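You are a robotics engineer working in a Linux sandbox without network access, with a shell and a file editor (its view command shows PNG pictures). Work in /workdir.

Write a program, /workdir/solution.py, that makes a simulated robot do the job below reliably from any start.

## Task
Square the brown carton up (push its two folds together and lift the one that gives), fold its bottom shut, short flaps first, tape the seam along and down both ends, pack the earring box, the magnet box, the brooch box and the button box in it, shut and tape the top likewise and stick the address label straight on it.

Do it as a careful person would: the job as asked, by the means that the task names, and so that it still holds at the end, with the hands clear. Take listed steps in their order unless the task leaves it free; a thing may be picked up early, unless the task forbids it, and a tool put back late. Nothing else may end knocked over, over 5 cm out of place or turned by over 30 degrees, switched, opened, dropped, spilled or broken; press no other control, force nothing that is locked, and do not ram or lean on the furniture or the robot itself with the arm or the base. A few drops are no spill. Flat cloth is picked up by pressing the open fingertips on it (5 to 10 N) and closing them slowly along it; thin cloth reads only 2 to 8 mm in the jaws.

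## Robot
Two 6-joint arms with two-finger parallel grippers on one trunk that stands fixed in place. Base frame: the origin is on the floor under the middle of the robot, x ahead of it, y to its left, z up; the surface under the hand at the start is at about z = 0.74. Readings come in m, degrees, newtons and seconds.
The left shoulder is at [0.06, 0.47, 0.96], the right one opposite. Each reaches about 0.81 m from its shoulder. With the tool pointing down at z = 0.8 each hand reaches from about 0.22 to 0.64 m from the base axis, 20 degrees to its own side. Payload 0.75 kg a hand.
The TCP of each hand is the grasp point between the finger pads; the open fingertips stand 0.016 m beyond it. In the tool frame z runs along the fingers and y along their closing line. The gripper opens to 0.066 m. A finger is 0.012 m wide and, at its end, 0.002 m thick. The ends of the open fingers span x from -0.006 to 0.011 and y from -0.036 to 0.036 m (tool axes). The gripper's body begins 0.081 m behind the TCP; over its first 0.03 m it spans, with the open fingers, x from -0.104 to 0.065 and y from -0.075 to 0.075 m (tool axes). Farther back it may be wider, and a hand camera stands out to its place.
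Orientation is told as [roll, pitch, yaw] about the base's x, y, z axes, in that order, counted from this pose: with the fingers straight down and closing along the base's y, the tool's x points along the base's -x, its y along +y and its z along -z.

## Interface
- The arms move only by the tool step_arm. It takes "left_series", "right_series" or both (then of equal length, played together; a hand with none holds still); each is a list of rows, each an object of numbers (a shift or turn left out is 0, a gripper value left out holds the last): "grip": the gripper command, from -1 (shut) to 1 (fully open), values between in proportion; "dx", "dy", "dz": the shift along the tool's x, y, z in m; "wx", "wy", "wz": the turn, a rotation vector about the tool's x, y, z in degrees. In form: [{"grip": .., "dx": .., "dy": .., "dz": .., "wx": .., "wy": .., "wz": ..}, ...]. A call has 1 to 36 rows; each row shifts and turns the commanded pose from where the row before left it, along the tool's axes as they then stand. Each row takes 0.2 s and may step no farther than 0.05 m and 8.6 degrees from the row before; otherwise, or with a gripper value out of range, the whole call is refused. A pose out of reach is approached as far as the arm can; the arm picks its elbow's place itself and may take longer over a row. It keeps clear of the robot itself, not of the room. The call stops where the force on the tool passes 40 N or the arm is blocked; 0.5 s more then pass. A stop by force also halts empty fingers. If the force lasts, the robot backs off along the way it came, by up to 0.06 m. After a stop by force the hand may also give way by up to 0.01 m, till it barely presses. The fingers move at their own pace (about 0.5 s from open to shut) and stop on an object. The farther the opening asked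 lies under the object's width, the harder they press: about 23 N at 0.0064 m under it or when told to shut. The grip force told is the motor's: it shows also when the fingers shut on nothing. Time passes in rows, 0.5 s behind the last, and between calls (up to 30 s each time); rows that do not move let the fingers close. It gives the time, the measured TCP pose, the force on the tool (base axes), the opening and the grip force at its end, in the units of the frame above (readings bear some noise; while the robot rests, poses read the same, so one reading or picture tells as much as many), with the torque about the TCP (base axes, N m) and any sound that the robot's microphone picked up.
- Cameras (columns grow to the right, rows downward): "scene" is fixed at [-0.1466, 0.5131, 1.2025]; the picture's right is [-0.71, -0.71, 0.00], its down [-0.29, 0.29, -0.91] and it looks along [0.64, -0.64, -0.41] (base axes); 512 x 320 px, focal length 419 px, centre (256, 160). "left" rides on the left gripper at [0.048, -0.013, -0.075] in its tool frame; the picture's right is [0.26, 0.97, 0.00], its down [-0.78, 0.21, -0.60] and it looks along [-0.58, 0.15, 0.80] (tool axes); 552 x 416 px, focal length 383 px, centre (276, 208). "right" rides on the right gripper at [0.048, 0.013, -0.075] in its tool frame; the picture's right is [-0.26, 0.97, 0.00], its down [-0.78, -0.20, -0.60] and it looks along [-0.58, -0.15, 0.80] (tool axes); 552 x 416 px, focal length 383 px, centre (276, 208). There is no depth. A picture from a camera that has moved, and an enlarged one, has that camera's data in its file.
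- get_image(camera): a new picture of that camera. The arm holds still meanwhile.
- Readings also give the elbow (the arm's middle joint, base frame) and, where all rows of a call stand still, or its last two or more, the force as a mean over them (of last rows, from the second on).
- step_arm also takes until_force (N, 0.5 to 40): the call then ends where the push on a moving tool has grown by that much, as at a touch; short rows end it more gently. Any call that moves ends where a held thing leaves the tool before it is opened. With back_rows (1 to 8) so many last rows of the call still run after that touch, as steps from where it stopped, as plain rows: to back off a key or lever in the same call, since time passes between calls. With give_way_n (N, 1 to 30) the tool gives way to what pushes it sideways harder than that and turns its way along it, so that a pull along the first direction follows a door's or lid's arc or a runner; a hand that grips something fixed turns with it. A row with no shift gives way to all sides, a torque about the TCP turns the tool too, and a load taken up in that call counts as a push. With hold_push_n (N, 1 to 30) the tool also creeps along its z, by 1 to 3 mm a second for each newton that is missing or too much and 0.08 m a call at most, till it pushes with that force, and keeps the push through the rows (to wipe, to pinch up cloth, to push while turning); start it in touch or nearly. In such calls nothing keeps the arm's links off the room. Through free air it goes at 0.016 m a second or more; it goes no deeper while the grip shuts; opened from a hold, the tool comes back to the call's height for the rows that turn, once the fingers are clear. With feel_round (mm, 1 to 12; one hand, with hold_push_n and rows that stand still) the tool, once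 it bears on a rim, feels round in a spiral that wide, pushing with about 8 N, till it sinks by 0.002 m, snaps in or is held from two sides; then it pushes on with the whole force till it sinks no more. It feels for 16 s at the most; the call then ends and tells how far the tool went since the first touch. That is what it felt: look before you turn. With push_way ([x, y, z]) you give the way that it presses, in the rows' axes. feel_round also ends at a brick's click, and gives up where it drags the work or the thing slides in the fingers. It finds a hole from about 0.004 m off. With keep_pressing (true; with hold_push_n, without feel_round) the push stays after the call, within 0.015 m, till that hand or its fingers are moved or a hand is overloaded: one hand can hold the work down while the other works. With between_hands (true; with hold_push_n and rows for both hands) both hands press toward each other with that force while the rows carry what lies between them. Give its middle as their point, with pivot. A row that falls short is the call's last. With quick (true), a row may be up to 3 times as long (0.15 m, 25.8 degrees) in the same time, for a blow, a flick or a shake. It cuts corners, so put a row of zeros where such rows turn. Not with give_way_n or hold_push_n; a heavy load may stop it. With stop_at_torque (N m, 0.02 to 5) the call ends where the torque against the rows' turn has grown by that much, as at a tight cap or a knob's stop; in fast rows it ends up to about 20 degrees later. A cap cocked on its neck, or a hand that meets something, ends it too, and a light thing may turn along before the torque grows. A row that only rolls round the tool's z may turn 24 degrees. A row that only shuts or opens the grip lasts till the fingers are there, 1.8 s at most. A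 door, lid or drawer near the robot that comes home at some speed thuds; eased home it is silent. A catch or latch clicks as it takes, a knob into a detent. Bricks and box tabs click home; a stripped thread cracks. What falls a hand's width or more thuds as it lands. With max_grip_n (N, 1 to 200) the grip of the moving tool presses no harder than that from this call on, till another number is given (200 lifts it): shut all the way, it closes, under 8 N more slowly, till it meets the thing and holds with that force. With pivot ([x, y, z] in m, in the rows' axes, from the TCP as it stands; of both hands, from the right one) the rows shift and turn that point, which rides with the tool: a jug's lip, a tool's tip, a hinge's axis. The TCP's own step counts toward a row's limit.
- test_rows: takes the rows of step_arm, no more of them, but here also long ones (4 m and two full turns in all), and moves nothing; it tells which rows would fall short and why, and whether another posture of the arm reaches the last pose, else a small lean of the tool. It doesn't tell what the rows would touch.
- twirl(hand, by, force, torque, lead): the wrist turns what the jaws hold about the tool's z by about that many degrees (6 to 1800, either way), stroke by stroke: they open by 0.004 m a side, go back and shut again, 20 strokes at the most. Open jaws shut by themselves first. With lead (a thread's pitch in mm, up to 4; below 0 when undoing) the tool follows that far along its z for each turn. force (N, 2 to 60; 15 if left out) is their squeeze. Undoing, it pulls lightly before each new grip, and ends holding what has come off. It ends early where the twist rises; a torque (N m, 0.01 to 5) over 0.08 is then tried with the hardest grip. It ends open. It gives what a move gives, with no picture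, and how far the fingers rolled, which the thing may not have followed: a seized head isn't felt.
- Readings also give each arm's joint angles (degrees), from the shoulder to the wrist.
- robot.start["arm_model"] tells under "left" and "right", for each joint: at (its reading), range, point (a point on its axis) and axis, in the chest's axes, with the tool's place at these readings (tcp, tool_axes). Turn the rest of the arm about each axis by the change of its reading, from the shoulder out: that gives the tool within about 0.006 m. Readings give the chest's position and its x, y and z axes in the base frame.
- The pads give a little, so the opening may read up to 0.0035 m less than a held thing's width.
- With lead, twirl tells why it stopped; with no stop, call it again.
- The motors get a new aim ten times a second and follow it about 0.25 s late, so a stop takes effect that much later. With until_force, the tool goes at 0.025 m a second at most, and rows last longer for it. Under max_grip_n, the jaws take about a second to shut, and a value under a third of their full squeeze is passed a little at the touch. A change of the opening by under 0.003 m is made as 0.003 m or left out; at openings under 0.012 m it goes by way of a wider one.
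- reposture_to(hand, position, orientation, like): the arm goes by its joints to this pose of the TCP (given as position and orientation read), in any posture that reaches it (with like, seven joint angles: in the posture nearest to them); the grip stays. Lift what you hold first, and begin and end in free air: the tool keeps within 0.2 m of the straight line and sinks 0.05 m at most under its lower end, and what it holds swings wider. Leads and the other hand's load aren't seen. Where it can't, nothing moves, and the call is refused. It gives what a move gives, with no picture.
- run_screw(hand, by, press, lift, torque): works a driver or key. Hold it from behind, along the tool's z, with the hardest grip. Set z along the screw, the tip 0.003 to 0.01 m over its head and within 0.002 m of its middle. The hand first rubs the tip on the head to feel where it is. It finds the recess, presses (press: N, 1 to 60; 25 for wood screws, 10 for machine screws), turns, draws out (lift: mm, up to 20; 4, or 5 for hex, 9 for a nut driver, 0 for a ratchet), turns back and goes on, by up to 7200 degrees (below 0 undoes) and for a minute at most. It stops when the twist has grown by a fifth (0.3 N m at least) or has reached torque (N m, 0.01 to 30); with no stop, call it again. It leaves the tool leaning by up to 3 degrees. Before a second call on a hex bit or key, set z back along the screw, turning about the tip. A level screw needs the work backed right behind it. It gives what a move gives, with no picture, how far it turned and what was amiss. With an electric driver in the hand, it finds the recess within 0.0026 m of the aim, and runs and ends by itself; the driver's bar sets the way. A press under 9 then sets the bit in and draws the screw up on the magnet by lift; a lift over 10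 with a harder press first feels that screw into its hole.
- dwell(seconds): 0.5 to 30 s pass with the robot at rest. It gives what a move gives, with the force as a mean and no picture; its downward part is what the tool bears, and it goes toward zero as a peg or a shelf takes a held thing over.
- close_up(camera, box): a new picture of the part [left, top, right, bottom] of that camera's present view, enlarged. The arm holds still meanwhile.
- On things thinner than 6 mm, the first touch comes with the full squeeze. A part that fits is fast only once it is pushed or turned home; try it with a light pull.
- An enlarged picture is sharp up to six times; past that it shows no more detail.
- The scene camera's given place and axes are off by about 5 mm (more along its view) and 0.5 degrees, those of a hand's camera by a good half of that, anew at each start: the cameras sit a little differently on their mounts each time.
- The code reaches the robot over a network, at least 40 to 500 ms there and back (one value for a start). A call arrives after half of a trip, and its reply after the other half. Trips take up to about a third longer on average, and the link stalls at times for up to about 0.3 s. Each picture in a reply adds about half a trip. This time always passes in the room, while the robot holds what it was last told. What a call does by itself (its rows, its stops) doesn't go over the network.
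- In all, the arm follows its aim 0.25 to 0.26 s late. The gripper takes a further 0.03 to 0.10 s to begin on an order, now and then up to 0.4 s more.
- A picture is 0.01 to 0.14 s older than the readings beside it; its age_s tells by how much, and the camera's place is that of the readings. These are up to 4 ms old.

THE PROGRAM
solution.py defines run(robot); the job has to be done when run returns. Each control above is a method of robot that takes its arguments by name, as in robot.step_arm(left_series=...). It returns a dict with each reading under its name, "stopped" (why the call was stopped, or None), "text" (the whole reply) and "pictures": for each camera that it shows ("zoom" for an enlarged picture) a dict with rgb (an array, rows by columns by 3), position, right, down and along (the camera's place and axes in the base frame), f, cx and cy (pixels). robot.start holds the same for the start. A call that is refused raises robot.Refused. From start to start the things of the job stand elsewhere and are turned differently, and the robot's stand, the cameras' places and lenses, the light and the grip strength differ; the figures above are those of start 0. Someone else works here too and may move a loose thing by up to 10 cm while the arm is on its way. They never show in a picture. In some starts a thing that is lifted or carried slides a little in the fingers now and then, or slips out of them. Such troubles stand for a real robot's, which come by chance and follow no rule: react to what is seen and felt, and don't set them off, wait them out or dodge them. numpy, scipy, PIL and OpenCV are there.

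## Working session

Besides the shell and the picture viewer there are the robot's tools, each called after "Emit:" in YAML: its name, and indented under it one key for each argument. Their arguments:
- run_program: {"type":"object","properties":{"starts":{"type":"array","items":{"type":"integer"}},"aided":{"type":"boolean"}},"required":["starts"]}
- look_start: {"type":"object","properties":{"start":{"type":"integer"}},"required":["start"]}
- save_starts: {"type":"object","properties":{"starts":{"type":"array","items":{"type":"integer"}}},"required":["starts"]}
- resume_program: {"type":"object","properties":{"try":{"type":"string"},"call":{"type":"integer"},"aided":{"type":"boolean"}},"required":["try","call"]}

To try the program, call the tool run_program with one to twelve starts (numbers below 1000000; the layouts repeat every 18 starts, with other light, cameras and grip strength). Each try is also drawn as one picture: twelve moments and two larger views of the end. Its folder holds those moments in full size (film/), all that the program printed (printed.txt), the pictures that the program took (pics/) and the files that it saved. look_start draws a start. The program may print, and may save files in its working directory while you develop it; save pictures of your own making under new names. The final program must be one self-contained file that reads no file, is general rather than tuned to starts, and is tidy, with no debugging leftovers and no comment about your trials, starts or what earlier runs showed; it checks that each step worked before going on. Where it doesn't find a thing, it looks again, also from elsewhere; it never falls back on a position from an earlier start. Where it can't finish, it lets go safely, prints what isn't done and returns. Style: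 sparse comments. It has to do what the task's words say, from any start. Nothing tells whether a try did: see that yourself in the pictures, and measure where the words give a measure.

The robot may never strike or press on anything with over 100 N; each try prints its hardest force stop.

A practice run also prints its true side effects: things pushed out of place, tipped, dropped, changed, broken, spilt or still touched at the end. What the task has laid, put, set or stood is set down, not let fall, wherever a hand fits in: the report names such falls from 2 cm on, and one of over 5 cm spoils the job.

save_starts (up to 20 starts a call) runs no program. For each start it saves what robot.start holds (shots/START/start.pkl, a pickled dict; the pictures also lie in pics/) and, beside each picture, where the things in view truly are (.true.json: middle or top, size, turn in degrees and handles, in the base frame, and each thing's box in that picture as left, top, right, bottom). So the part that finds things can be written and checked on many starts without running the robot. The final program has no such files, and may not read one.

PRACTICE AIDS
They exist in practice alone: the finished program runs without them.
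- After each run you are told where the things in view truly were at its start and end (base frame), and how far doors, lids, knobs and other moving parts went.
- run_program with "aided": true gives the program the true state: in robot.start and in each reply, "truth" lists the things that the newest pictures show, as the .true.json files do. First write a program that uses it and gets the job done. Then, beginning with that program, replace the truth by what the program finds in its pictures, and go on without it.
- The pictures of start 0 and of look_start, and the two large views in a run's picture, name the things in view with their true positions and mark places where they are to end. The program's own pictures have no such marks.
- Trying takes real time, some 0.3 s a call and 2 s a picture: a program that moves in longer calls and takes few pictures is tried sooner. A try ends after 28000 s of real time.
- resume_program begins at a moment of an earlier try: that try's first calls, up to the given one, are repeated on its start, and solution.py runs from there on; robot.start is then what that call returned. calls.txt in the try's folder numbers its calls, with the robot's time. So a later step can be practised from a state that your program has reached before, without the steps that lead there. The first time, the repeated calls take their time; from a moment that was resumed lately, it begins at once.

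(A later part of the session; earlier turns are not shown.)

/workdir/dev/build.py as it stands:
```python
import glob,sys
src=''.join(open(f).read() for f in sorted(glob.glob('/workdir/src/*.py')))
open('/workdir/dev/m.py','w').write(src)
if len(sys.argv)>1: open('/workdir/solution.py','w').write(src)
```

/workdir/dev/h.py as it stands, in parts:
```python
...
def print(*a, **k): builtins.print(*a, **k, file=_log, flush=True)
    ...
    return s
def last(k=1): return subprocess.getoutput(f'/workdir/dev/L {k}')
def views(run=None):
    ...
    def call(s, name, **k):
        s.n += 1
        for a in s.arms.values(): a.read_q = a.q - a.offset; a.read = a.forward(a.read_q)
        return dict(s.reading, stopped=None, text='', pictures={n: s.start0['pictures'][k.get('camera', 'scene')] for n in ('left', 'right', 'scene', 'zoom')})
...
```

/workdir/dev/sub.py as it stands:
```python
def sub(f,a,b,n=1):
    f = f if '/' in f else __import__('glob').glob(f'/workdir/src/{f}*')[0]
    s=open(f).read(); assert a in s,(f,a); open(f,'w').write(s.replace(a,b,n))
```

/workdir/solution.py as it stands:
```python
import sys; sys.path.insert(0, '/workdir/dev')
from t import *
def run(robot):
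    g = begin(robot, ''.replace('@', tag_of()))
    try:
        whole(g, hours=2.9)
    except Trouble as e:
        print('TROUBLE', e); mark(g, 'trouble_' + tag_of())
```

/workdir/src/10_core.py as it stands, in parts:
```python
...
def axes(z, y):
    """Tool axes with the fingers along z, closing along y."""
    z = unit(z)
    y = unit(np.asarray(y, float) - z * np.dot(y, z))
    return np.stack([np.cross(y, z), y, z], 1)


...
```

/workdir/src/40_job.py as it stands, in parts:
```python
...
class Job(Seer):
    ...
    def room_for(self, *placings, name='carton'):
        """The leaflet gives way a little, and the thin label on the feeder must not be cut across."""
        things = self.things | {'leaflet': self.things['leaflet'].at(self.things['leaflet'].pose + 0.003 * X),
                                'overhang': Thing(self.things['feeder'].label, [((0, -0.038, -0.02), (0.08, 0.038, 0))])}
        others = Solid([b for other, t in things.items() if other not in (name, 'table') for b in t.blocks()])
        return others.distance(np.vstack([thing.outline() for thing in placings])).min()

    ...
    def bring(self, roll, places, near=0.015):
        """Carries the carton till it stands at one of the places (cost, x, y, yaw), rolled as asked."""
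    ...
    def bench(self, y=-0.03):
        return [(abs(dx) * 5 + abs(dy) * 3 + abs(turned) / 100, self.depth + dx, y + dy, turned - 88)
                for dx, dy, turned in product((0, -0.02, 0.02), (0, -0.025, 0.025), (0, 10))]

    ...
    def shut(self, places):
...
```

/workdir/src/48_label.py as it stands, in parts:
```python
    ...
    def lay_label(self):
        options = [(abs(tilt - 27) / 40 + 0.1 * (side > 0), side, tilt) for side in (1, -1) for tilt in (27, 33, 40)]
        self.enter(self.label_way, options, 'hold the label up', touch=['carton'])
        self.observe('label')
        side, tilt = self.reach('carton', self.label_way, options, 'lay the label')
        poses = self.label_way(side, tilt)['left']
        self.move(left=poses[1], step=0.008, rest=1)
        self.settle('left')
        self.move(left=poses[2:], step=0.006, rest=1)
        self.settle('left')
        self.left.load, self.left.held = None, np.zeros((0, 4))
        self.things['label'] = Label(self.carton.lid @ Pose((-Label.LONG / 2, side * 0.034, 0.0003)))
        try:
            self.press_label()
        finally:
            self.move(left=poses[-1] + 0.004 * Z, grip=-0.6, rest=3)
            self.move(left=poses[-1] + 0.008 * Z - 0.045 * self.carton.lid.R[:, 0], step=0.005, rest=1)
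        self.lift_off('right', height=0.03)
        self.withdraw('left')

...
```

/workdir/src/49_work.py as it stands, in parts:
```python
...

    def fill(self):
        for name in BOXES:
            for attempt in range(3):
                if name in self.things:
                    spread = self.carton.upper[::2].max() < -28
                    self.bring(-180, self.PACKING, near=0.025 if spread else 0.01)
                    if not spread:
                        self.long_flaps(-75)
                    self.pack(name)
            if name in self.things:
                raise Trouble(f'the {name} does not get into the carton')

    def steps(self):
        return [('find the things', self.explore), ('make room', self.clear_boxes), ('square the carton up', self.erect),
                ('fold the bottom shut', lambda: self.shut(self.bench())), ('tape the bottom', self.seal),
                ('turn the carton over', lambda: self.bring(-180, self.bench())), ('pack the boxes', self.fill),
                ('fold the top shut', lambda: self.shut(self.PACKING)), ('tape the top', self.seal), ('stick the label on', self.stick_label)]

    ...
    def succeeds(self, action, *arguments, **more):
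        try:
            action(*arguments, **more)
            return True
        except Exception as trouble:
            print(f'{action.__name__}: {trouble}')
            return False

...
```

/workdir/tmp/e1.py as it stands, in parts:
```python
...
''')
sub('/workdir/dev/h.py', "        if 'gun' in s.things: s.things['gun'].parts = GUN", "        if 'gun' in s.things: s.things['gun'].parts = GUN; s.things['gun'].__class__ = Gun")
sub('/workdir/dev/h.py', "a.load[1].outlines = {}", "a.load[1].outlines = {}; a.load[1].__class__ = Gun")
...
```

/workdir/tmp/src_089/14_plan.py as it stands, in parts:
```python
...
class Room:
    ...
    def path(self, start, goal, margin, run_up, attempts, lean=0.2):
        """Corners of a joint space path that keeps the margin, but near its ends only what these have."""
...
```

```bash
cd /workdir; python3 - <<'EOF'
import sys; sys.path.insert(0,'/workdir/dev')
from sub import sub
sub('48','''        options = [(abs(tilt - 27) / 40 + 0.1 * (side > 0), side, tilt) for side in (1, -1) for tilt in (27, 33, 40)]''','''        options = [(cost + 0.1 * (side > 0), side, tilt) for side in (1, -1) for tilt, cost in {27: 0, 33: 0.15, 40: 0.3, 21: 0.5, 47: 0.7}.items()]''')
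sub('40','''        """The leaflet gives way a little, and the thin label on the feeder must not be cut across."""''','''        """The gap round these placings; the leaflet gives way a little, and the label's overhang counts as thick."""''')
sub('49','''        return [('find the things', self.explore), ('make room', self.clear_boxes), ('square the carton up', self.erect),
                ('fold the bottom shut', lambda: self.shut(self.bench())), ('tape the bottom', self.seal),
                ('turn the carton over', lambda: self.bring(-180, self.bench())), ('pack the boxes', self.fill),
                ('fold the top shut', lambda: self.shut(self.PACKING)), ('tape the top', self.seal), ('stick the label on', self.stick_label)]''','''        return [('find the things', self.explore), ('make room', self.clear_boxes), ('square the carton up', self.erect),
                ('fold the bottom shut', self.shut_bottom), ('tape the bottom', self.seal), ('turn the carton over', self.turn_over),
                ('pack the boxes', self.fill), ('fold the top shut', self.shut_top), ('tape the top', self.seal),
                ('stick the label on', self.stick_label)]''')
sub('49','''    def fill(self):''','''    def shut_bottom(self):
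        self.shut(self.bench())

    def turn_over(self):
        self.bring(-180, self.bench())

    def shut_top(self):
        self.shut(self.PACKING)

    def fill(self):''')
sub('49','''            print(f'{action.__name__}: {trouble}')''','''            print(f'Trouble in {action.__name__}: {trouble}')''')
EOF
time dev/all
```

```text
0: == seal 113 the tape gun is caught or lost (32s)
       WHY put the brooch box aside (0.125, 0.493, 0.312, 90, True) left m 16 [ -32   51   76   30   76 -135] q5 76 (3, 'feeder', 19, '2/3') | m 16 [ -32   51   76 -150  -76   45] q5 76 (3, 'feeder', 19, '2/3')
1: == seal 118 the tape gun is caught or lost (24s)
       WHY put the brooch box aside (0.267, 0.38, 0.264, 210, True) left m 13 [-20  32 112 -35  47 159] q5 47 (7, 'button box', 43, '2/3') | m 25 [-20  24 111 148 -54 -26] q5 47 (7, 'button box', 43, '2/3')
2: == seal 119 the tape gun is caught or lost (26s)
       WHY put the brooch box aside (0.134, 0.511, 0.312, 90, True) left m 7 [ -34   59   63   37   88 -135] q5 88 (-7, 'later', 9, '0/3') | m 7 [ -34   59   63 -143  -88   45] q5 88 (-7, 'later', 9, '0/3')
3: == seal 126 the tape gun is caught or lost (42s)
       WHY put the brooch box aside (0.255, 0.556, 0.280, 150, True) left m -12 [ -22   75   12    3  115 -171] q5 108 (-2, 'feeder', 12, '2/3') | m -13 [ -22   75   12 -177 -115    9] q5 108 (-2, 'feeder', 12, '2/3
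4: == seal 135 the tape gun is caught or lost (25s)
       WHY put the brooch box aside (0.143, 0.548, 0.312, 90, True) left m 14 [ -25   54   65   21   73 -124] q5 73 (28, 'robot', 0, '1/3') | m 8 [ -25   49   64 -160  -78   58] q5 73 (28, 'robot', 0, '1/3')
5: == seal 124 the tape gun is caught or lost (23s)
       WHY put the button box aside (0.093, 0.436, 0.312, 90, True) left m 27 [ -34   39   94   21   61 -137] q5 61 (23, 'later', 9, '1/3') | m 12 [ -34   33   94 -160  -67   46] q5 61 (23, 'later', 9, '1/3')
6: == seal 118 the tape gun is caught or lost (9s)
       WHY put the magnet box aside (0.107, 0.423, 0.312, 90, True) left m 35 [ -28   32  106   12   47 -127] q5 47 (27, 'button box', 38, '2/3') | m 3 [ -28   26  105 -169  -54   55] q5 47 (27, 'button box', 38, '2
7: == seal 143 the tape gun is caught or lost (50s)
       WHY put the earring box aside (0.315, 0.278, 0.232, 180, True) left m 22 [-39  30 114 -17  55 153] q5 55 (1, 'magnet box', 32, '2/3') | m 3 [-39  22 114 164 -62 -30] q5 55 (1, 'magnet box', 32, '2/3')
8: == seal 120 the tape gun is caught or lost (22s)
       WHY put the magnet box aside (0.093, 0.384, 0.312, 90, True) left m 27 [ -36   32  109   22   54 -141] q5 54 (27, 'button box', 35, '2/3') | m 7 [ -36   25  108 -160  -61   42] q5 54 (27, 'button box', 35, '2
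9: == seal 140 the tape gun is caught or lost (49s)
       WHY put the magnet box aside (0.120, 0.478, 0.312, 90, True) left m 19 [ -33   49   80   30   75 -137] q5 75 (9, 'later', 9, '1/3') | m 19 [ -33   49   80 -150  -75   43] q5 75 (9, 'later', 9, '1/3')
10: == seal 130 the tape gun is caught or lost (29s)
       WHY put the brooch box aside (0.120, 0.518, 0.312, 90, True) left m 18 [ -27   48   75   21   68 -127] q5 68 (27, 'robot', 0, '2/3') | m 9 [ -27   43   75 -160  -73   55] q5 68 (27, 'robot', 0, '2/3')
11: == seal 125 the tape gun is caught or lost (23s)
       WHY put the magnet box aside (0.093, 0.378, 0.312, 90, True) left m 39 [ -31   27  116   13   43 -131] q5 43 (35, 'brooch box', 29, '2/3') | m -2 [ -31   20  115 -169  -51   51] q5 43 (35, 'brooch box', 29, '
12: == seal 130 the tape gun is caught or lost (37s)
       WHY put the brooch box aside (0.306, 0.294, 0.232, 90, True) left m 12 [ -59   45   95   22   82 -160] q5 82 (-36, 'later', 9, '1/3') | m 13 [ -59   38   96 -158  -88   22] q5 82 (-36, 'later', 9, '1/3')
13: == seal 103 the tape gun is caught or lost (13s)
       WHY put the brooch box aside (0.390, 0.426, 0.216, 90, True) left m -2 [ -42   69   43   17  112 -141] q5 112 (-37, 'later', 8, '2/3') | m -12 [ -42   63   45 -163 -116   40] q5 112 (-37, 'later', 8, '2/3')
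14: == seal 126 the tape gun is caught or lost (25s)
       WHY put the brooch box aside (0.125, 0.493, 0.312, 90, True) left m 31 [ -26   36  100   23   40 -135] q5 40 (26, 'button box', 30, '2/3') | m 10 [ -26   29   99 -159  -46   49] q5 40 (26, 'button box', 30, '
15: == seal 102 the tape gun is caught or lost (15s)
       WHY put the button box aside (0.263, 0.361, 0.248, 180, True) left m 26 [-36  20 114   0  46 144] q5 38 (10, 'brooch box', 40, '2/3') | m -9 [ -36   20  114 -180  -46  -36] q5 38 (10, 'brooch box', 40, '2/3')
16: == seal 110 the tape gun is caught or lost (8s)
       WHY put the brooch box aside (0.066, 0.294, 0.312, 90, True) left m 20 [ -45   25  125   21   48 -151] q5 48 (30, 'robot', 24, '2/3') | m 7 [ -45   16  125 -161  -56   32] q5 48 (30, 'robot', 24, '2/3')
17: == seal 134 the tape gun is caught or lost (33s)
       WHY put the brooch box aside (0.120, 0.476, 0.312, 90, True) left m 25 [ -29   42   87   22   63 -131] q5 63 (27, 'robot', 0, '2/3') | m 12 [ -29   37   87 -159  -69   51] q5 63 (27, 'robot', 0, '2/3')
real	4m18.781s
user	7m58.525s
sys	0m2.136s
```

```bash
cd /workdir; python3 - <<'EOF'
import sys; sys.path.insert(0,'/workdir/dev')
from sub import sub
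sub('/workdir/dev/h.py',"        s.n += 1\n        for a in s.arms.values(): a.read_q","        s.n += 1; s.rips += 1\n        for a in s.arms.values(): a.read_q")
EOF
time W=0 dev/all seal label | grep -v WHY | tr '\n' ';'; grep -h -A3 "push the folds" tmp/dry_1.txt | head; cat src/10_core.py | sed -n 26,92p
```

```text
0: == label 373 ok (20s);1: == label 375 ok (23s);2: == label 380 ok (22s);3: == label 384 ok (25s);4: == label 394 ok (27s);5: == label 382 ok (29s);6: == label 375 ok (20s);7: == label 401 ok (22s);8: == label 378 ok (17s);9: == label 399 ok (18s);10: == label 389 ok (22s);11: == label 380 ok (21s);12: == label 388 ok (23s);13: == label 361 ok (21s);14: == label 387 ok (24s);15: == label 359 ok (18s);16: == label 368 ok (20s);17: == label 392 ok (18s);
def vec(*v):
    return np.array(v, float)


def unit(v):
    return np.asarray(v, float) / np.linalg.norm(v)


def norm(v):
    return float(np.linalg.norm(v))


def wrap(deg, period=360.0):
    return (deg + period / 2) % period - period / 2


def turn(rv):
    """Rotation matrix of a rotation vector in degrees."""
    return cv2.Rodrigues(np.radians(np.asarray(rv, float)))[0]


def spin(axis, degrees):
    """Rotation matrices about a coordinate axis, for one angle or many."""
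    a, i, j = np.radians(degrees), (axis + 1) % 3, (axis + 2) % 3
    R = np.zeros(np.shape(a) + (3, 3))
    R[..., axis, axis] = 1
    R[..., i, i] = R[..., j, j] = np.cos(a)
    R[..., j, i] = np.sin(a)
    R[..., i, j] = -R[..., j, i]
    return R


def rotvec(R):
    return Rotation.from_matrix(R).as_rotvec(degrees=True)


def rpy(roll, pitch, yaw):
    return turn(Z * yaw) @ turn(Y * pitch) @ turn(X * roll) @ DOWN


def heading(v):
    return float(np.degrees(np.arctan2(v[1], v[0])))


def axes(z, y):
    """Tool axes with the fingers along z, closing along y."""
    z = unit(z)
    y = unit(np.asarray(y, float) - z * np.dot(y, z))
    return np.stack([np.cross(y, z), y, z], 1)


class Pose:
    def __init__(self, p, R=None):
        self.p = np.array(p, float)
        self.R = np.eye(3) if R is None else np.array(R, float)

    def __matmul__(self, other):
        if isinstance(other, Pose):
            return Pose(self.p + self.R @ other.p, self.R @ other.R)
        return np.asarray(other) @ self.R.T + self.p

    def __add__(self, shift):
        return Pose(self.p + shift, self.R)

    def __sub__(self, shift):
        return Pose(self.p - shift, self.R)
real	3m16.094s
user	6m22.147s
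sys	0m2.768s
```

```bash
cd /workdir; python3 dev/build.py; python3 - <<'EOF'
import ast,re
s=open('/workdir/dev/m.py').read(); t=ast.parse(s)
names=set()
for n in ast.walk(t):
    if isinstance(n,(ast.FunctionDef,ast.ClassDef)): names.add(n.name)
    if isinstance(n,ast.Name) and isinstance(n.ctx,ast.Store) and n.id.isupper(): names.add(n.id)
    if isinstance(n,ast.Attribute) and isinstance(n.ctx,ast.Store): names.add(n.attr)
loads={n.id for n in ast.walk(t) if isinstance(n,ast.Name) and isinstance(n.ctx,ast.Load)}|{n.attr for n in ast.walk(t) if isinstance(n,ast.Attribute) and isinstance(n.ctx,ast.Load)}
print(sorted(n for n in names-loads if not n.startswith('__')), 'axes(' , len(re.findall(r'[^.]axes\(',s)), max(map(len,s.split('\n'))), len(s.split('\n')))
EOF
df -h /workdir | tail -1; du -sh runs ck
```

```text
['run'] axes( 4 166 2492
/dev/vda        252G   26G   56G  32% /
18G	runs
7.0G	ck
```

```bash
cd /workdir && cat solution.py | head -30 && df -h . | tail -1
```

```text
import sys; sys.path.insert(0, '/workdir/dev')
from t import *
def run(robot):
    g = begin(robot, ''.replace('@', tag_of()))
    try:
        whole(g, hours=2.9)
    except Trouble as e:
        print('TROUBLE', e); mark(g, 'trouble_' + tag_of())
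/dev/vda        252G   26G   56G  32% /
```

Emit:
run_program:
  starts: [56,58,67,68,69,70,71,72,73,74,75]
  aided: true

```text
start 56: the program ran to its end; ended at 2367 s after 923 calls; force stops 0; side effects: none; picture: runs/090_start56/film.png
truly, at the start (base frame, m): brown carton middle [0.43, -0.161, 0.742], turned -90.0 degrees; earring box middle [0.305, 0.08, 0.753], turned -69.0 degrees; brown carton inside top [0.388, -0.161, 0.818], turned -90.0 degrees; magnet box middle [0.344, 0.245, 0.755], turned -152.0 degrees; brooch box middle [0.425, 0.039, 0.752], turned -92.0 degrees; button box middle [0.462, 0.209, 0.754], turned 41.0 degrees; address label middle [0.57, 0.094, 0.815], turned -90.0 degrees; brown carton front bottom flap middle [0.344, -0.161, 0.742], turned to 0.0 degrees (shut 90.0, open 0.0); brown carton left bottom flap middle [0.348, -0.131, 0.748], turned to 0.0 degrees (shut 90.0, open 0.0); brown carton back bottom flap middle [0.344, -0.311, 0.751], turned to 0.0 degrees (shut 90.0, open 0.0); brown carton left wall middle [0.43, -0.131, 0.748], turned to 2.0 degrees (shut 90.0, open 0.0); brown carton back wall middle [0.43, -0.311, 0.751], turned to 178.0 degrees (shut 90.0, open 0.0); brown carton left top flap middle [0.512, -0.131, 0.748], turned to 0.0 degrees (shut 90.0, open 0.0); brown carton front top flap middle [0.516, -0.161, 0.742], turned to 0.0 degrees (shut 90.0, open 0.0); brown carton back top flap middle [0.516, -0.311, 0.751], turned to 0.0 degrees (shut 90.0, open 0.0); label feeder middle [0.596, 0.094, 0.777], turned -90.0 degrees
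truly, at the end (base frame, m): brown carton middle [0.369, -0.19, 0.864], turned -42.0 degrees; earring box middle [0.28, 0.332, 0.753], turned 2.0 degrees; brown carton inside top [0.421, -0.133, 0.906], turned -42.0 degrees; magnet box middle [0.344, 0.245, 0.755], turned -152.0 degrees; brooch box middle [0.495, 0.319, 0.752], turned 1.0 degrees; button box middle [0.402, 0.32, 0.754], turned -89.0 degrees; address label middle [0.57, 0.094, 0.815], turned -90.0 degrees; brown carton front bottom flap middle [0.395, -0.161, 0.912], turned to 90.2 degrees (shut 90.0, open 0.0); corner log middle [0.394, 0.46, 0.779], turned -90.0 degrees; toadstool stem middle [0.394, 0.416, 0.768], turned -90.0 degrees; brown carton right wall middle [0.501, -0.205, 0.864], turned to 89.1 degrees (shut 90.0, open 0.0); brown carton left bottom flap middle [0.37, -0.088, 0.908], turned to 89.9 degrees (shut 90.0, open 0.0); brown carton front top flap middle [0.37, -0.189, 0.778], turned to 1.3 degrees (shut 90.0, open 0.0); brown carton back bottom flap middle [0.448, -0.105, 0.912], turned to 90.2 degrees (shut 90.0, open 0.0); brown carton left wall middle [0.342, -0.062, 0.864], turned to 89.1 degrees (shut 90.0, open 0.0); brown carton right top flap middle [0.501, -0.205, 0.782], turned to -0.0 degrees (shut 90.0, open 0.0)
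truly, parts that move: brown carton front bottom flap turns from 90 (shut) to 0 (open) degrees: 0 at the start, -0.1 to 90.5 on the way, 90.2 at the end; brown carton left bottom flap turns from 90 (shut) to 0 (open) degrees: 0 at the start, 0 to 150.7 on the way, 89.9 at the end; brown carton back bottom flap turns from 90 (shut) to 0 (open) degrees: 0 at the start, 0 to 90.5 on the way, 90.2 at the end; brown carton left wall turns from 90 (shut) to 0 (open) degrees: 2 at the start, 2 to 135 on the way, 89.1 at the end; brown carton back wall turns from 90 (shut) to 0 (open) degrees: 178 at the start, 45 to 178 on the way, 90.9 at the end; brown carton left top flap turns from 90 (shut) to 0 (open) degrees: 0 at the start, 0 to 1 on the way, 0.9 at the end; brown carton front top flap turns from 90 (shut) to 0 (open) degrees: 0 at the start, 0 to 3 on the way, 1.3 at the end; brown carton back top flap turns from 90 (shut) to 0 (open) degrees: 0 at the start, -2 to 1.1 on the way, 0.1 at the end

start 58: the program ran to its end; ended at 2169 s after 1095 calls; force stops 0; side effects: none; picture: runs/090_start58/film.png
truly, at the start (base frame, m): earring box middle [0.385, -0.035, 0.753], turned 159.0 degrees; brown carton inside top [0.44, -0.21, 0.818], turned -113.0 degrees; magnet box middle [0.426, 0.149, 0.755], turned -79.0 degrees; brooch box middle [0.515, -0.047, 0.752], turned 108.0 degrees; button box middle [0.394, 0.244, 0.754], turned 3.0 degrees; address label middle [0.572, 0.095, 0.815], turned -85.0 degrees; brown carton front bottom flap middle [0.4, -0.193, 0.742], turned to 0.0 degrees (shut 90.0, open 0.0); brown carton left bottom flap middle [0.415, -0.166, 0.748], turned to 0.0 degrees (shut 90.0, open 0.0); brown carton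 left wall middle [0.491, -0.198, 0.748], turned to 2.0 degrees (shut 90.0, open 0.0); brown carton back bottom flap middle [0.342, -0.331, 0.751], turned to 0.0 degrees (shut 90.0, open 0.0); brown carton back wall middle [0.421, -0.364, 0.751], turned to 178.0 degrees (shut 90.0, open 0.0); brown carton right bottom flap middle [0.334, -0.36, 0.744], turned to -0.0 degrees (shut 90.0, open 0.0); brown carton right wall middle [0.41, -0.392, 0.744], turned to 2.0 degrees (shut 90.0, open 0.0); brown carton left top flap middle [0.567, -0.23, 0.748], turned to 0.0 degrees (shut 90.0, open 0.0); brown carton front top flap middle [0.559, -0.259, 0.742], turned to 0.0 degrees (shut 90.0, open 0.0); brown carton back top flap middle [0.501, -0.398, 0.751], turned to 0.0 degrees (shut 90.0, open 0.0)
truly, at the end (base frame, m): brown carton middle [0.46, -0.091, 0.79], turned -42.0 degrees; address label middle [0.385, -0.175, 0.84], turned -132.0 degrees; toadstool stem middle [0.346, 0.416, 0.768], turned -90.0 degrees; corner log middle [0.346, 0.46, 0.779], turned -90.0 degrees; brown carton back top flap middle [0.384, -0.178, 0.838], turned to 90.3 degrees (shut 90.0, open 0.0); toadstool stem middle [0.394, 0.416, 0.768], turned -90.0 degrees; corner log middle [0.394, 0.46, 0.779], turned -90.0 degrees; brown carton back wall middle [0.358, -0.207, 0.79], turned to 90.4 degrees (shut 90.0, open 0.0); corner log middle [0.394, 0.504, 0.779], turned -90.0 degrees; brown carton right top flap middle [0.46, -0.195, 0.834], turned to 90.0 degrees (shut 90.0, open 0.0); brown carton left top flap middle [0.358, -0.103, 0.834], turned to 90.0 degrees (shut 90.0, open 0.0); brown carton right wall middle [0.489, -0.22, 0.79], turned to 89.6 degrees (shut 90.0, open 0.0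); brown carton front top flap middle [0.435, -0.12, 0.838], turned to 90.2 degrees (shut 90.0, open 0.0); toadstool cap middle [0.51, 0.375, 0.749], turned 90.0 degrees; toadstool cap middle [0.51, 0.445, 0.749], turned 90.0 degrees; brown carton left wall middle [0.33, -0.078, 0.79], turned to 89.6 degrees (shut 90.0, open 0.0)
truly, parts that move: brown carton front bottom flap turns from 90 (shut) to 0 (open) degrees: 0 at the start, -0.1 to 90.3 on the way, 90 at the end; brown carton left bottom flap turns from 90 (shut) to 0 (open) degrees: 0 at the start, 0 to 145 on the way, 89.7 at the end; brown carton left wall turns from 90 (shut) to 0 (open) degrees: 2 at the start, 2 to 135 on the way, 89.6 at the end; brown carton back bottom flap turns from 90 (shut) to 0 (open) degrees: 0 at the start, 0 to 90.3 on the way, 90 at the end; brown carton back wall turns from 90 (shut) to 0 (open) degrees: 178 at the start, 45 to 178 on the way, 90.4 at the end; brown carton right bottom flap turns from 90 (shut) to 0 (open) degrees: -0 at the start, -0 to 144.4 on the way, 89.7 at the end; brown carton right wall turns from 90 (shut) to 0 (open) degrees: 2 at the start, 2 to 135 on the way, 89.6 at the end; brown carton left top flap turns from 90 (shut) to 0 (open) degrees: 0 at the start, 0 to 143.1 on the way, 90 at the end

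start 67: the program ran to its end; ended at 1440 s after 764 calls; force stops 0; side effects: none; picture: runs/090_start67/film.png
truly, at the start (base frame, m): brown carton middle [0.43, -0.111, 0.742], turned -90.0 degrees; earring box middle [0.453, 0.294, 0.753], turned 125.0 degrees; brown carton inside top [0.388, -0.111, 0.818], turned -90.0 degrees; magnet box middle [0.326, 0.18, 0.755], turned -27.0 degrees; brooch box middle [0.451, 0.141, 0.752], turned -177.0 degrees; button box middle [0.336, 0.277, 0.754], turned 90.0 degrees; address label middle [0.57, 0.144, 0.815], turned -90.0 degrees; brown carton left bottom flap middle [0.348, -0.081, 0.748], turned to 0.0 degrees (shut 90.0, open 0.0); brown carton front bottom flap middle [0.344, -0.111, 0.742], turned to 0.0 degrees (shut 90.0, open 0.0); label feeder middle [0.596, 0.144, 0.777], turned -90.0 degrees; brown carton left wall middle [0.43, -0.081, 0.748], turned to 2.0 degrees (shut 90.0, open 0.0); brown carton back bottom flap middle [0.344, -0.261, 0.751], turned to 0.0 degrees (shut 90.0, open 0.0); brown carton back wall middle [0.43, -0.261, 0.751], turned to 178.0 degrees (shut 90.0, open 0.0); brown carton left top flap middle [0.512, -0.081, 0.748], turned to 0.0 degrees (shut 90.0, open 0.0); brown carton right bottom flap middle [0.348, -0.291, 0.744], turned to -0.0 degrees (shut 90.0, open 0.0); toadstool stem middle [0.394, 0.466, 0.768], turned -90.0 degrees
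truly, at the end (base frame, m): brown carton middle [0.449, -0.079, 0.79], turned -43.0 degrees; address label middle [0.372, -0.158, 0.84], turned -133.0 degrees; toadstool stem middle [0.346, 0.466, 0.768], turned -90.0 degrees; brown carton back top flap middle [0.37, -0.164, 0.838], turned to 90.3 degrees (shut 90.0, open 0.0); corner log middle [0.346, 0.51, 0.779], turned -90.0 degrees; brown carton back wall middle [0.344, -0.192, 0.79], turned to 90.3 degrees (shut 90.0, open 0.0); toadstool stem middle [0.394, 0.466, 0.768], turned -90.0 degrees; corner log middle [0.394, 0.51, 0.779], turned -90.0 degrees; brown carton right top flap middle [0.447, -0.183, 0.834], turned to 90.0 degrees (shut 90.0, open 0.0); corner log middle [0.346, 0.554, 0.779], turned -90.0 degrees; corner log middle [0.394, 0.554, 0.779], turned -90.0 degrees; brown carton right wall middle [0.475, -0.209, 0.79], turned to 89.7 degrees (shut 90.0, open 0.0); brown carton left top flap middle [0.347, -0.088, 0.834], turned to 90.0 degrees (shut 90.0, open 0.0); brown carton front top flap middle [0.423, -0.107, 0.838], turned to 90.2 degrees (shut 90.0, open 0.0); red tape gun middle [0.462, -0.545, 0.769], turned 11.0 degrees; brown carton left wall middle [0.319, -0.062, 0.79], turned to 89.7 degrees (shut 90.0, open 0.0)
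truly, parts that move: brown carton left bottom flap turns from 90 (shut) to 0 (open) degrees: 0 at the start, 0 to 144.2 on the way, 89.7 at the end; brown carton front bottom flap turns from 90 (shut) to 0 (open) degrees: 0 at the start, 0 to 90.3 on the way, 90 at the end; brown carton left wall turns from 90 (shut) to 0 (open) degrees: 2 at the start, 2 to 135 on the way, 89.7 at the end; brown carton back bottom flap turns from 90 (shut) to 0 (open) degrees: 0 at the start, 0 to 90.4 on the way, 90 at the end; brown carton back wall turns from 90 (shut) to 0 (open) degrees: 178 at the start, 45 to 178 on the way, 90.3 at the end; brown carton left top flap turns from 90 (shut) to 0 (open) degrees: 0 at the start, 0 to 144.4 on the way, 90 at the end; brown carton right bottom flap turns from 90 (shut) to 0 (open) degrees: -0 at the start, -0 to 149.5 on the way, 89.8 at the end; brown carton front top flap turns from 90 (shut) to 0 (open) degrees: 0 at the start, -69.9 to 90.4 on the way, 90.2 at the end

start 68: the program ran to its end; ended at 1599 s after 859 calls; force stops 0; side effects: none; picture: runs/090_start68/film.png
truly, at the start (base frame, m): brown carton middle [0.414, -0.161, 0.742], turned -85.0 degrees; earring box middle [0.3, 0.119, 0.753], turned 178.0 degrees; brown carton inside top [0.372, -0.165, 0.818], turned -85.0 degrees; magnet box middle [0.315, 0.235, 0.755], turned -115.0 degrees; brooch box middle [0.449, 0.022, 0.752], turned -26.0 degrees; button box middle [0.422, 0.128, 0.754], turned 142.0 degrees; address label middle [0.545, 0.095, 0.815], turned -88.0 degrees; brown carton back wall middle [0.429, -0.31, 0.751], turned to 178.0 degrees (shut 90.0, open 0.0); brown carton back bottom flap middle [0.343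, -0.318, 0.751], turned to 0.0 degrees (shut 90.0, open 0.0); brown carton right wall middle [0.431, -0.34, 0.744], turned to 2.0 degrees (shut 90.0, open 0.0); brown carton right bottom flap middle [0.349, -0.348, 0.744], turned to -0.0 degrees (shut 90.0, open 0.0); brown carton front bottom flap middle [0.328, -0.169, 0.742], turned to 0.0 degrees (shut 90.0, open 0.0); brown carton left wall middle [0.411, -0.131, 0.748], turned to 2.0 degrees (shut 90.0, open 0.0); brown carton back top flap middle [0.514, -0.302, 0.751], turned to 0.0 degrees (shut 90.0, open 0.0); brown carton left bottom flap middle [0.329, -0.139, 0.748], turned to 0.0 degrees (shut 90.0, open 0.0); brown carton right top flap middle [0.513, -0.332, 0.744], turned to -0.0 degrees (shut 90.0, open 0.0)
truly, at the end (base frame, m): brown carton middle [0.454, -0.085, 0.79], turned -45.0 degrees; address label middle [0.376, -0.164, 0.84], turned -135.0 degrees; brown carton back top flap middle [0.373, -0.166, 0.838], turned to 90.3 degrees (shut 90.0, open 0.0); brown carton back wall middle [0.345, -0.193, 0.79], turned to 90.3 degrees (shut 90.0, open 0.0); brown carton right top flap middle [0.448, -0.188, 0.834], turned to 90.0 degrees (shut 90.0, open 0.0); brown carton right wall middle [0.475, -0.215, 0.79], turned to 89.7 degrees (shut 90.0, open 0.0); brown carton left top flap middle [0.352, -0.09, 0.834], turned to 90.0 degrees (shut 90.0, open 0.0); brown carton front top flap middle [0.427, -0.112, 0.838], turned to 90.2 degrees (shut 90.0, open 0.0); red tape gun middle [0.447, -0.522, 0.769], turned 11.0 degrees; toadstool cap middle [0.51, 0.375, 0.749], turned 90.0 degrees; toadstool cap middle [0.51, 0.445, 0.749], turned 90.0 degrees; brown carton left wall middle [0.325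, -0.063, 0.79], turned to 89.7 degrees (shut 90.0, open 0.0); chimney pot middle [0.5, 0.545, 0.752], turned 90.0 degrees; cat figure middle [0.56, 0.5, 0.766], turned -96.0 degrees; cottage lawn middle [0.43, 0.695, 0.748], turned -90.0 degrees
truly, parts that move: brown carton back wall turns from 90 (shut) to 0 (open) degrees: 178 at the start, 45 to 178 on the way, 90.3 at the end; brown carton back bottom flap turns from 90 (shut) to 0 (open) degrees: 0 at the start, 0 to 90.4 on the way, 90 at the end; brown carton right wall turns from 90 (shut) to 0 (open) degrees: 2 at the start, 2 to 135 on the way, 89.7 at the end; brown carton right bottom flap turns from 90 (shut) to 0 (open) degrees: -0 at the start, -0 to 147.7 on the way, 89.7 at the end; brown carton front bottom flap turns from 90 (shut) to 0 (open) degrees: 0 at the start, -0.1 to 90.3 on the way, 90 at the end; brown carton left wall turns from 90 (shut) to 0 (open) degrees: 2 at the start, 2 to 135 on the way, 89.7 at the end; brown carton back top flap turns from 90 (shut) to 0 (open) degrees: 0 at the start, -75.1 to 90.4 on the way, 90.3 at the end; brown carton left bottom flap turns from 90 (shut) to 0 (open) degrees: 0 at the start, 0 to 150.1 on the way, 89.7 at the end

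start 69: the program ran to its end; ended at 2060 s after 1000 calls; force stops 0; side effects: none; picture: runs/090_start69/film.png
truly, at the start (base frame, m): brown carton middle [0.48, -0.061, 0.742], turned -90.0 degrees; earring box middle [0.337, 0.339, 0.753], turned 143.0 degrees; brown carton inside top [0.438, -0.061, 0.818], turned -90.0 degrees; magnet box middle [0.482, 0.235, 0.755], turned 79.0 degrees; brooch box middle [0.4, 0.157, 0.752], turned -179.0 degrees; button box middle [0.498, 0.111, 0.754], turned 36.0 degrees; address label middle [0.62, 0.194, 0.815], turned -90.0 degrees; brown carton left bottom flap middle [0.398, -0.031, 0.748], turned to 0.0 degrees (shut 90.0, open 0.0); brown carton front bottom flap middle [0.394, -0.061, 0.742], turned to 0.0 degrees (shut 90.0, open 0.0); brown carton left wall middle [0.48, -0.031, 0.748], turned to 2.0 degrees (shut 90.0, open 0.0); brown carton back bottom flap middle [0.394, -0.211, 0.751], turned to 0.0 degrees (shut 90.0, open 0.0); brown carton back wall middle [0.48, -0.211, 0.751], turned to 178.0 degrees (shut 90.0, open 0.0); brown carton left top flap middle [0.562, -0.031, 0.748], turned to 0.0 degrees (shut 90.0, open 0.0); brown carton front top flap middle [0.566, -0.061, 0.742], turned to 0.0 degrees (shut 90.0, open 0.0); brown carton back top flap middle [0.566, -0.211, 0.751], turned to 0.0 degrees (shut 90.0, open 0.0); label feeder middle [0.646, 0.194, 0.777], turned -90.0 degrees
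truly, at the end (base frame, m): brown carton middle [0.469, -0.085, 0.79], turned -45.0 degrees; address label middle [0.392, -0.165, 0.84], turned -134.0 degrees; brown carton back top flap middle [0.389, -0.168, 0.838], turned to 90.3 degrees (shut 90.0, open 0.0); brown carton back wall middle [0.362, -0.195, 0.79], turned to 91.0 degrees (shut 90.0, open 0.0); brown carton right top flap middle [0.463, -0.189, 0.834], turned to 90.0 degrees (shut 90.0, open 0.0); toadstool stem middle [0.444, 0.516, 0.768], turned -90.0 degrees; brown carton right wall middle [0.491, -0.216, 0.79], turned to 89.0 degrees (shut 90.0, open 0.0); brown carton left top flap middle [0.367, -0.091, 0.834], turned to 90.0 degrees (shut 90.0, open 0.0); corner log middle [0.444, 0.56, 0.779], turned -90.0 degrees; brown carton front top flap middle [0.442, -0.112, 0.838], turned to 90.2 degrees (shut 90.0, open 0.0); red tape gun middle [0.512, -0.492, 0.769], turned 12.0 degrees; brown carton left wall middle [0.34, -0.065, 0.79], turned to 89.0 degrees (shut 90.0, open 0.0); toadstool cap middle [0.56, 0.475, 0.749], turned 90.0 degrees; toadstool cap middle [0.56, 0.545, 0.749], turned 90.0 degrees
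truly, parts that move: brown carton left bottom flap turns from 90 (shut) to 0 (open) degrees: 0 at the start, 0 to 150.6 on the way, 89.7 at the end; brown carton front bottom flap turns from 90 (shut) to 0 (open) degrees: 0 at the start, -0.1 to 90.4 on the way, 90 at the end; brown carton left wall turns from 90 (shut) to 0 (open) degrees: 2 at the start, 2 to 135 on the way, 89 at the end; brown carton back bottom flap turns from 90 (shut) to 0 (open) degrees: 0 at the start, 0 to 90.4 on the way, 90 at the end; brown carton back wall turns from 90 (shut) to 0 (open) degrees: 178 at the start, 45 to 178 on the way, 91 at the end; brown carton left top flap turns from 90 (shut) to 0 (open) degrees: 0 at the start, 0 to 145.8 on the way, 90 at the end; brown carton front top flap turns from 90 (shut) to 0 (open) degrees: 0 at the start, -74.6 to 90.4 on the way, 90.2 at the end; brown carton back top flap turns from 90 (shut) to 0 (open) degrees: 0 at the start, -74.2 to 90.3 on the way, 90.3 at the end

start 70: the program ran to its end; ended at 1056 s after 530 calls; force stops 0; side effects: order magnets was dropped, not set down; picture: runs/090_start70/film.png
truly, at the start (base frame, m): brown carton middle [0.379, -0.086, 0.742], turned -97.0 degrees; earring box middle [0.35, 0.101, 0.753], turned 33.0 degrees; brown carton inside top [0.337, -0.081, 0.818], turned -97.0 degrees; magnet box middle [0.327, 0.217, 0.755], turned -82.0 degrees; brooch box middle [0.47, 0.165, 0.752], turned 54.0 degrees; button box middle [0.446, 0.275, 0.754], turned -67.0 degrees; address label middle [0.59, 0.217, 0.815], turned -108.0 degrees; brown carton back wall middle [0.36, -0.235, 0.751], turned to 178.0 degrees (shut 90.0, open 0.0); brown carton left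 wall middle [0.382, -0.056, 0.748], turned to 2.0 degrees (shut 90.0, open 0.0); brown carton back top flap middle [0.446, -0.245, 0.751], turned to 0.0 degrees (shut 90.0, open 0.0); brown carton front top flap middle [0.464, -0.097, 0.742], turned to 0.0 degrees (shut 90.0, open 0.0); brown carton left top flap middle [0.464, -0.066, 0.748], turned to 0.0 degrees (shut 90.0, open 0.0); brown carton back bottom flap middle [0.274, -0.224, 0.751], turned to 0.0 degrees (shut 90.0, open 0.0); brown carton front bottom flap middle [0.293, -0.075, 0.742], turned to 0.0 degrees (shut 90.0, open 0.0); brown carton left bottom flap middle [0.3, -0.046, 0.748], turned to 0.0 degrees (shut 90.0, open 0.0); carton leaflet middle [0.713, -0.101, 0.873], turned -87.0 degrees
truly, at the end (base frame, m): brown carton middle [0.369, -0.048, 0.79], turned -91.0 degrees; magnet box middle [0.326, 0.121, 0.755], turned 161.0 degrees; brooch box middle [0.273, 0.313, 0.752], turned -179.0 degrees; button box middle [0.446, 0.275, 0.754], turned -67.0 degrees; address label middle [0.59, 0.217, 0.815], turned -108.0 degrees; brown carton right top flap middle [0.291, -0.153, 0.872], turned to 1.3 degrees (shut 90.0, open 0.0); brown carton right wall middle [0.29, -0.154, 0.79], turned to 89.5 degrees (shut 90.0, open 0.0); red tape gun middle [0.437, -0.485, 0.769], turned 17.0 degrees; brown carton left top flap middle [0.294, 0.059, 0.872], turned to 0.9 degrees (shut 90.0, open 0.0); brown carton front top flap middle [0.393, -0.048, 0.868], turned to -39.3 degrees (shut 90.0, open 0.0); brown carton back top flap middle [0.189, -0.046, 0.866], turned to -42.6 degrees (shut 90.0, open 0.0); brown carton right bottom flap middle [0.291, -0.116, 0.745], turned to 89.8 degrees (shut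 90.0, open 0.0); brown carton left wall middle [0.294, 0.06, 0.79], turned to 89.5 degrees (shut 90.0, open 0.0); brown carton back wall middle [0.215, -0.047, 0.79], turned to 90.5 degrees (shut 90.0, open 0.0); brown carton back bottom flap middle [0.254, -0.047, 0.742], turned to 90.1 degrees (shut 90.0, open 0.0); label feeder middle [0.615, 0.209, 0.777], turned -108.0 degrees
truly, parts that move: brown carton back wall turns from 90 (shut) to 0 (open) degrees: 178 at the start, 45 to 178 on the way, 90.5 at the end; brown carton left wall turns from 90 (shut) to 0 (open) degrees: 2 at the start, 2 to 135 on the way, 89.5 at the end; brown carton back top flap turns from 90 (shut) to 0 (open) degrees: 0 at the start, -76.5 to 1.8 on the way, -42.6 at the end; brown carton front top flap turns from 90 (shut) to 0 (open) degrees: 0 at the start, -70.6 to 1.8 on the way, -39.3 at the end; brown carton left top flap turns from 90 (shut) to 0 (open) degrees: 0 at the start, -4.7 to 3.7 on the way, 0.9 at the end; brown carton back bottom flap turns from 90 (shut) to 0 (open) degrees: 0 at the start, 0 to 90.3 on the way, 90.1 at the end; brown carton front bottom flap turns from 90 (shut) to 0 (open) degrees: 0 at the start, 0 to 90.3 on the way, 90.1 at the end; brown carton left bottom flap turns from 90 (shut) to 0 (open) degrees: 0 at the start, 0 to 146.4 on the way, 89.8 at the end

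start 71: the program ran to its end; ended at 1537 s after 840 calls; force stops 0; side effects: none; picture: runs/090_start71/film.png
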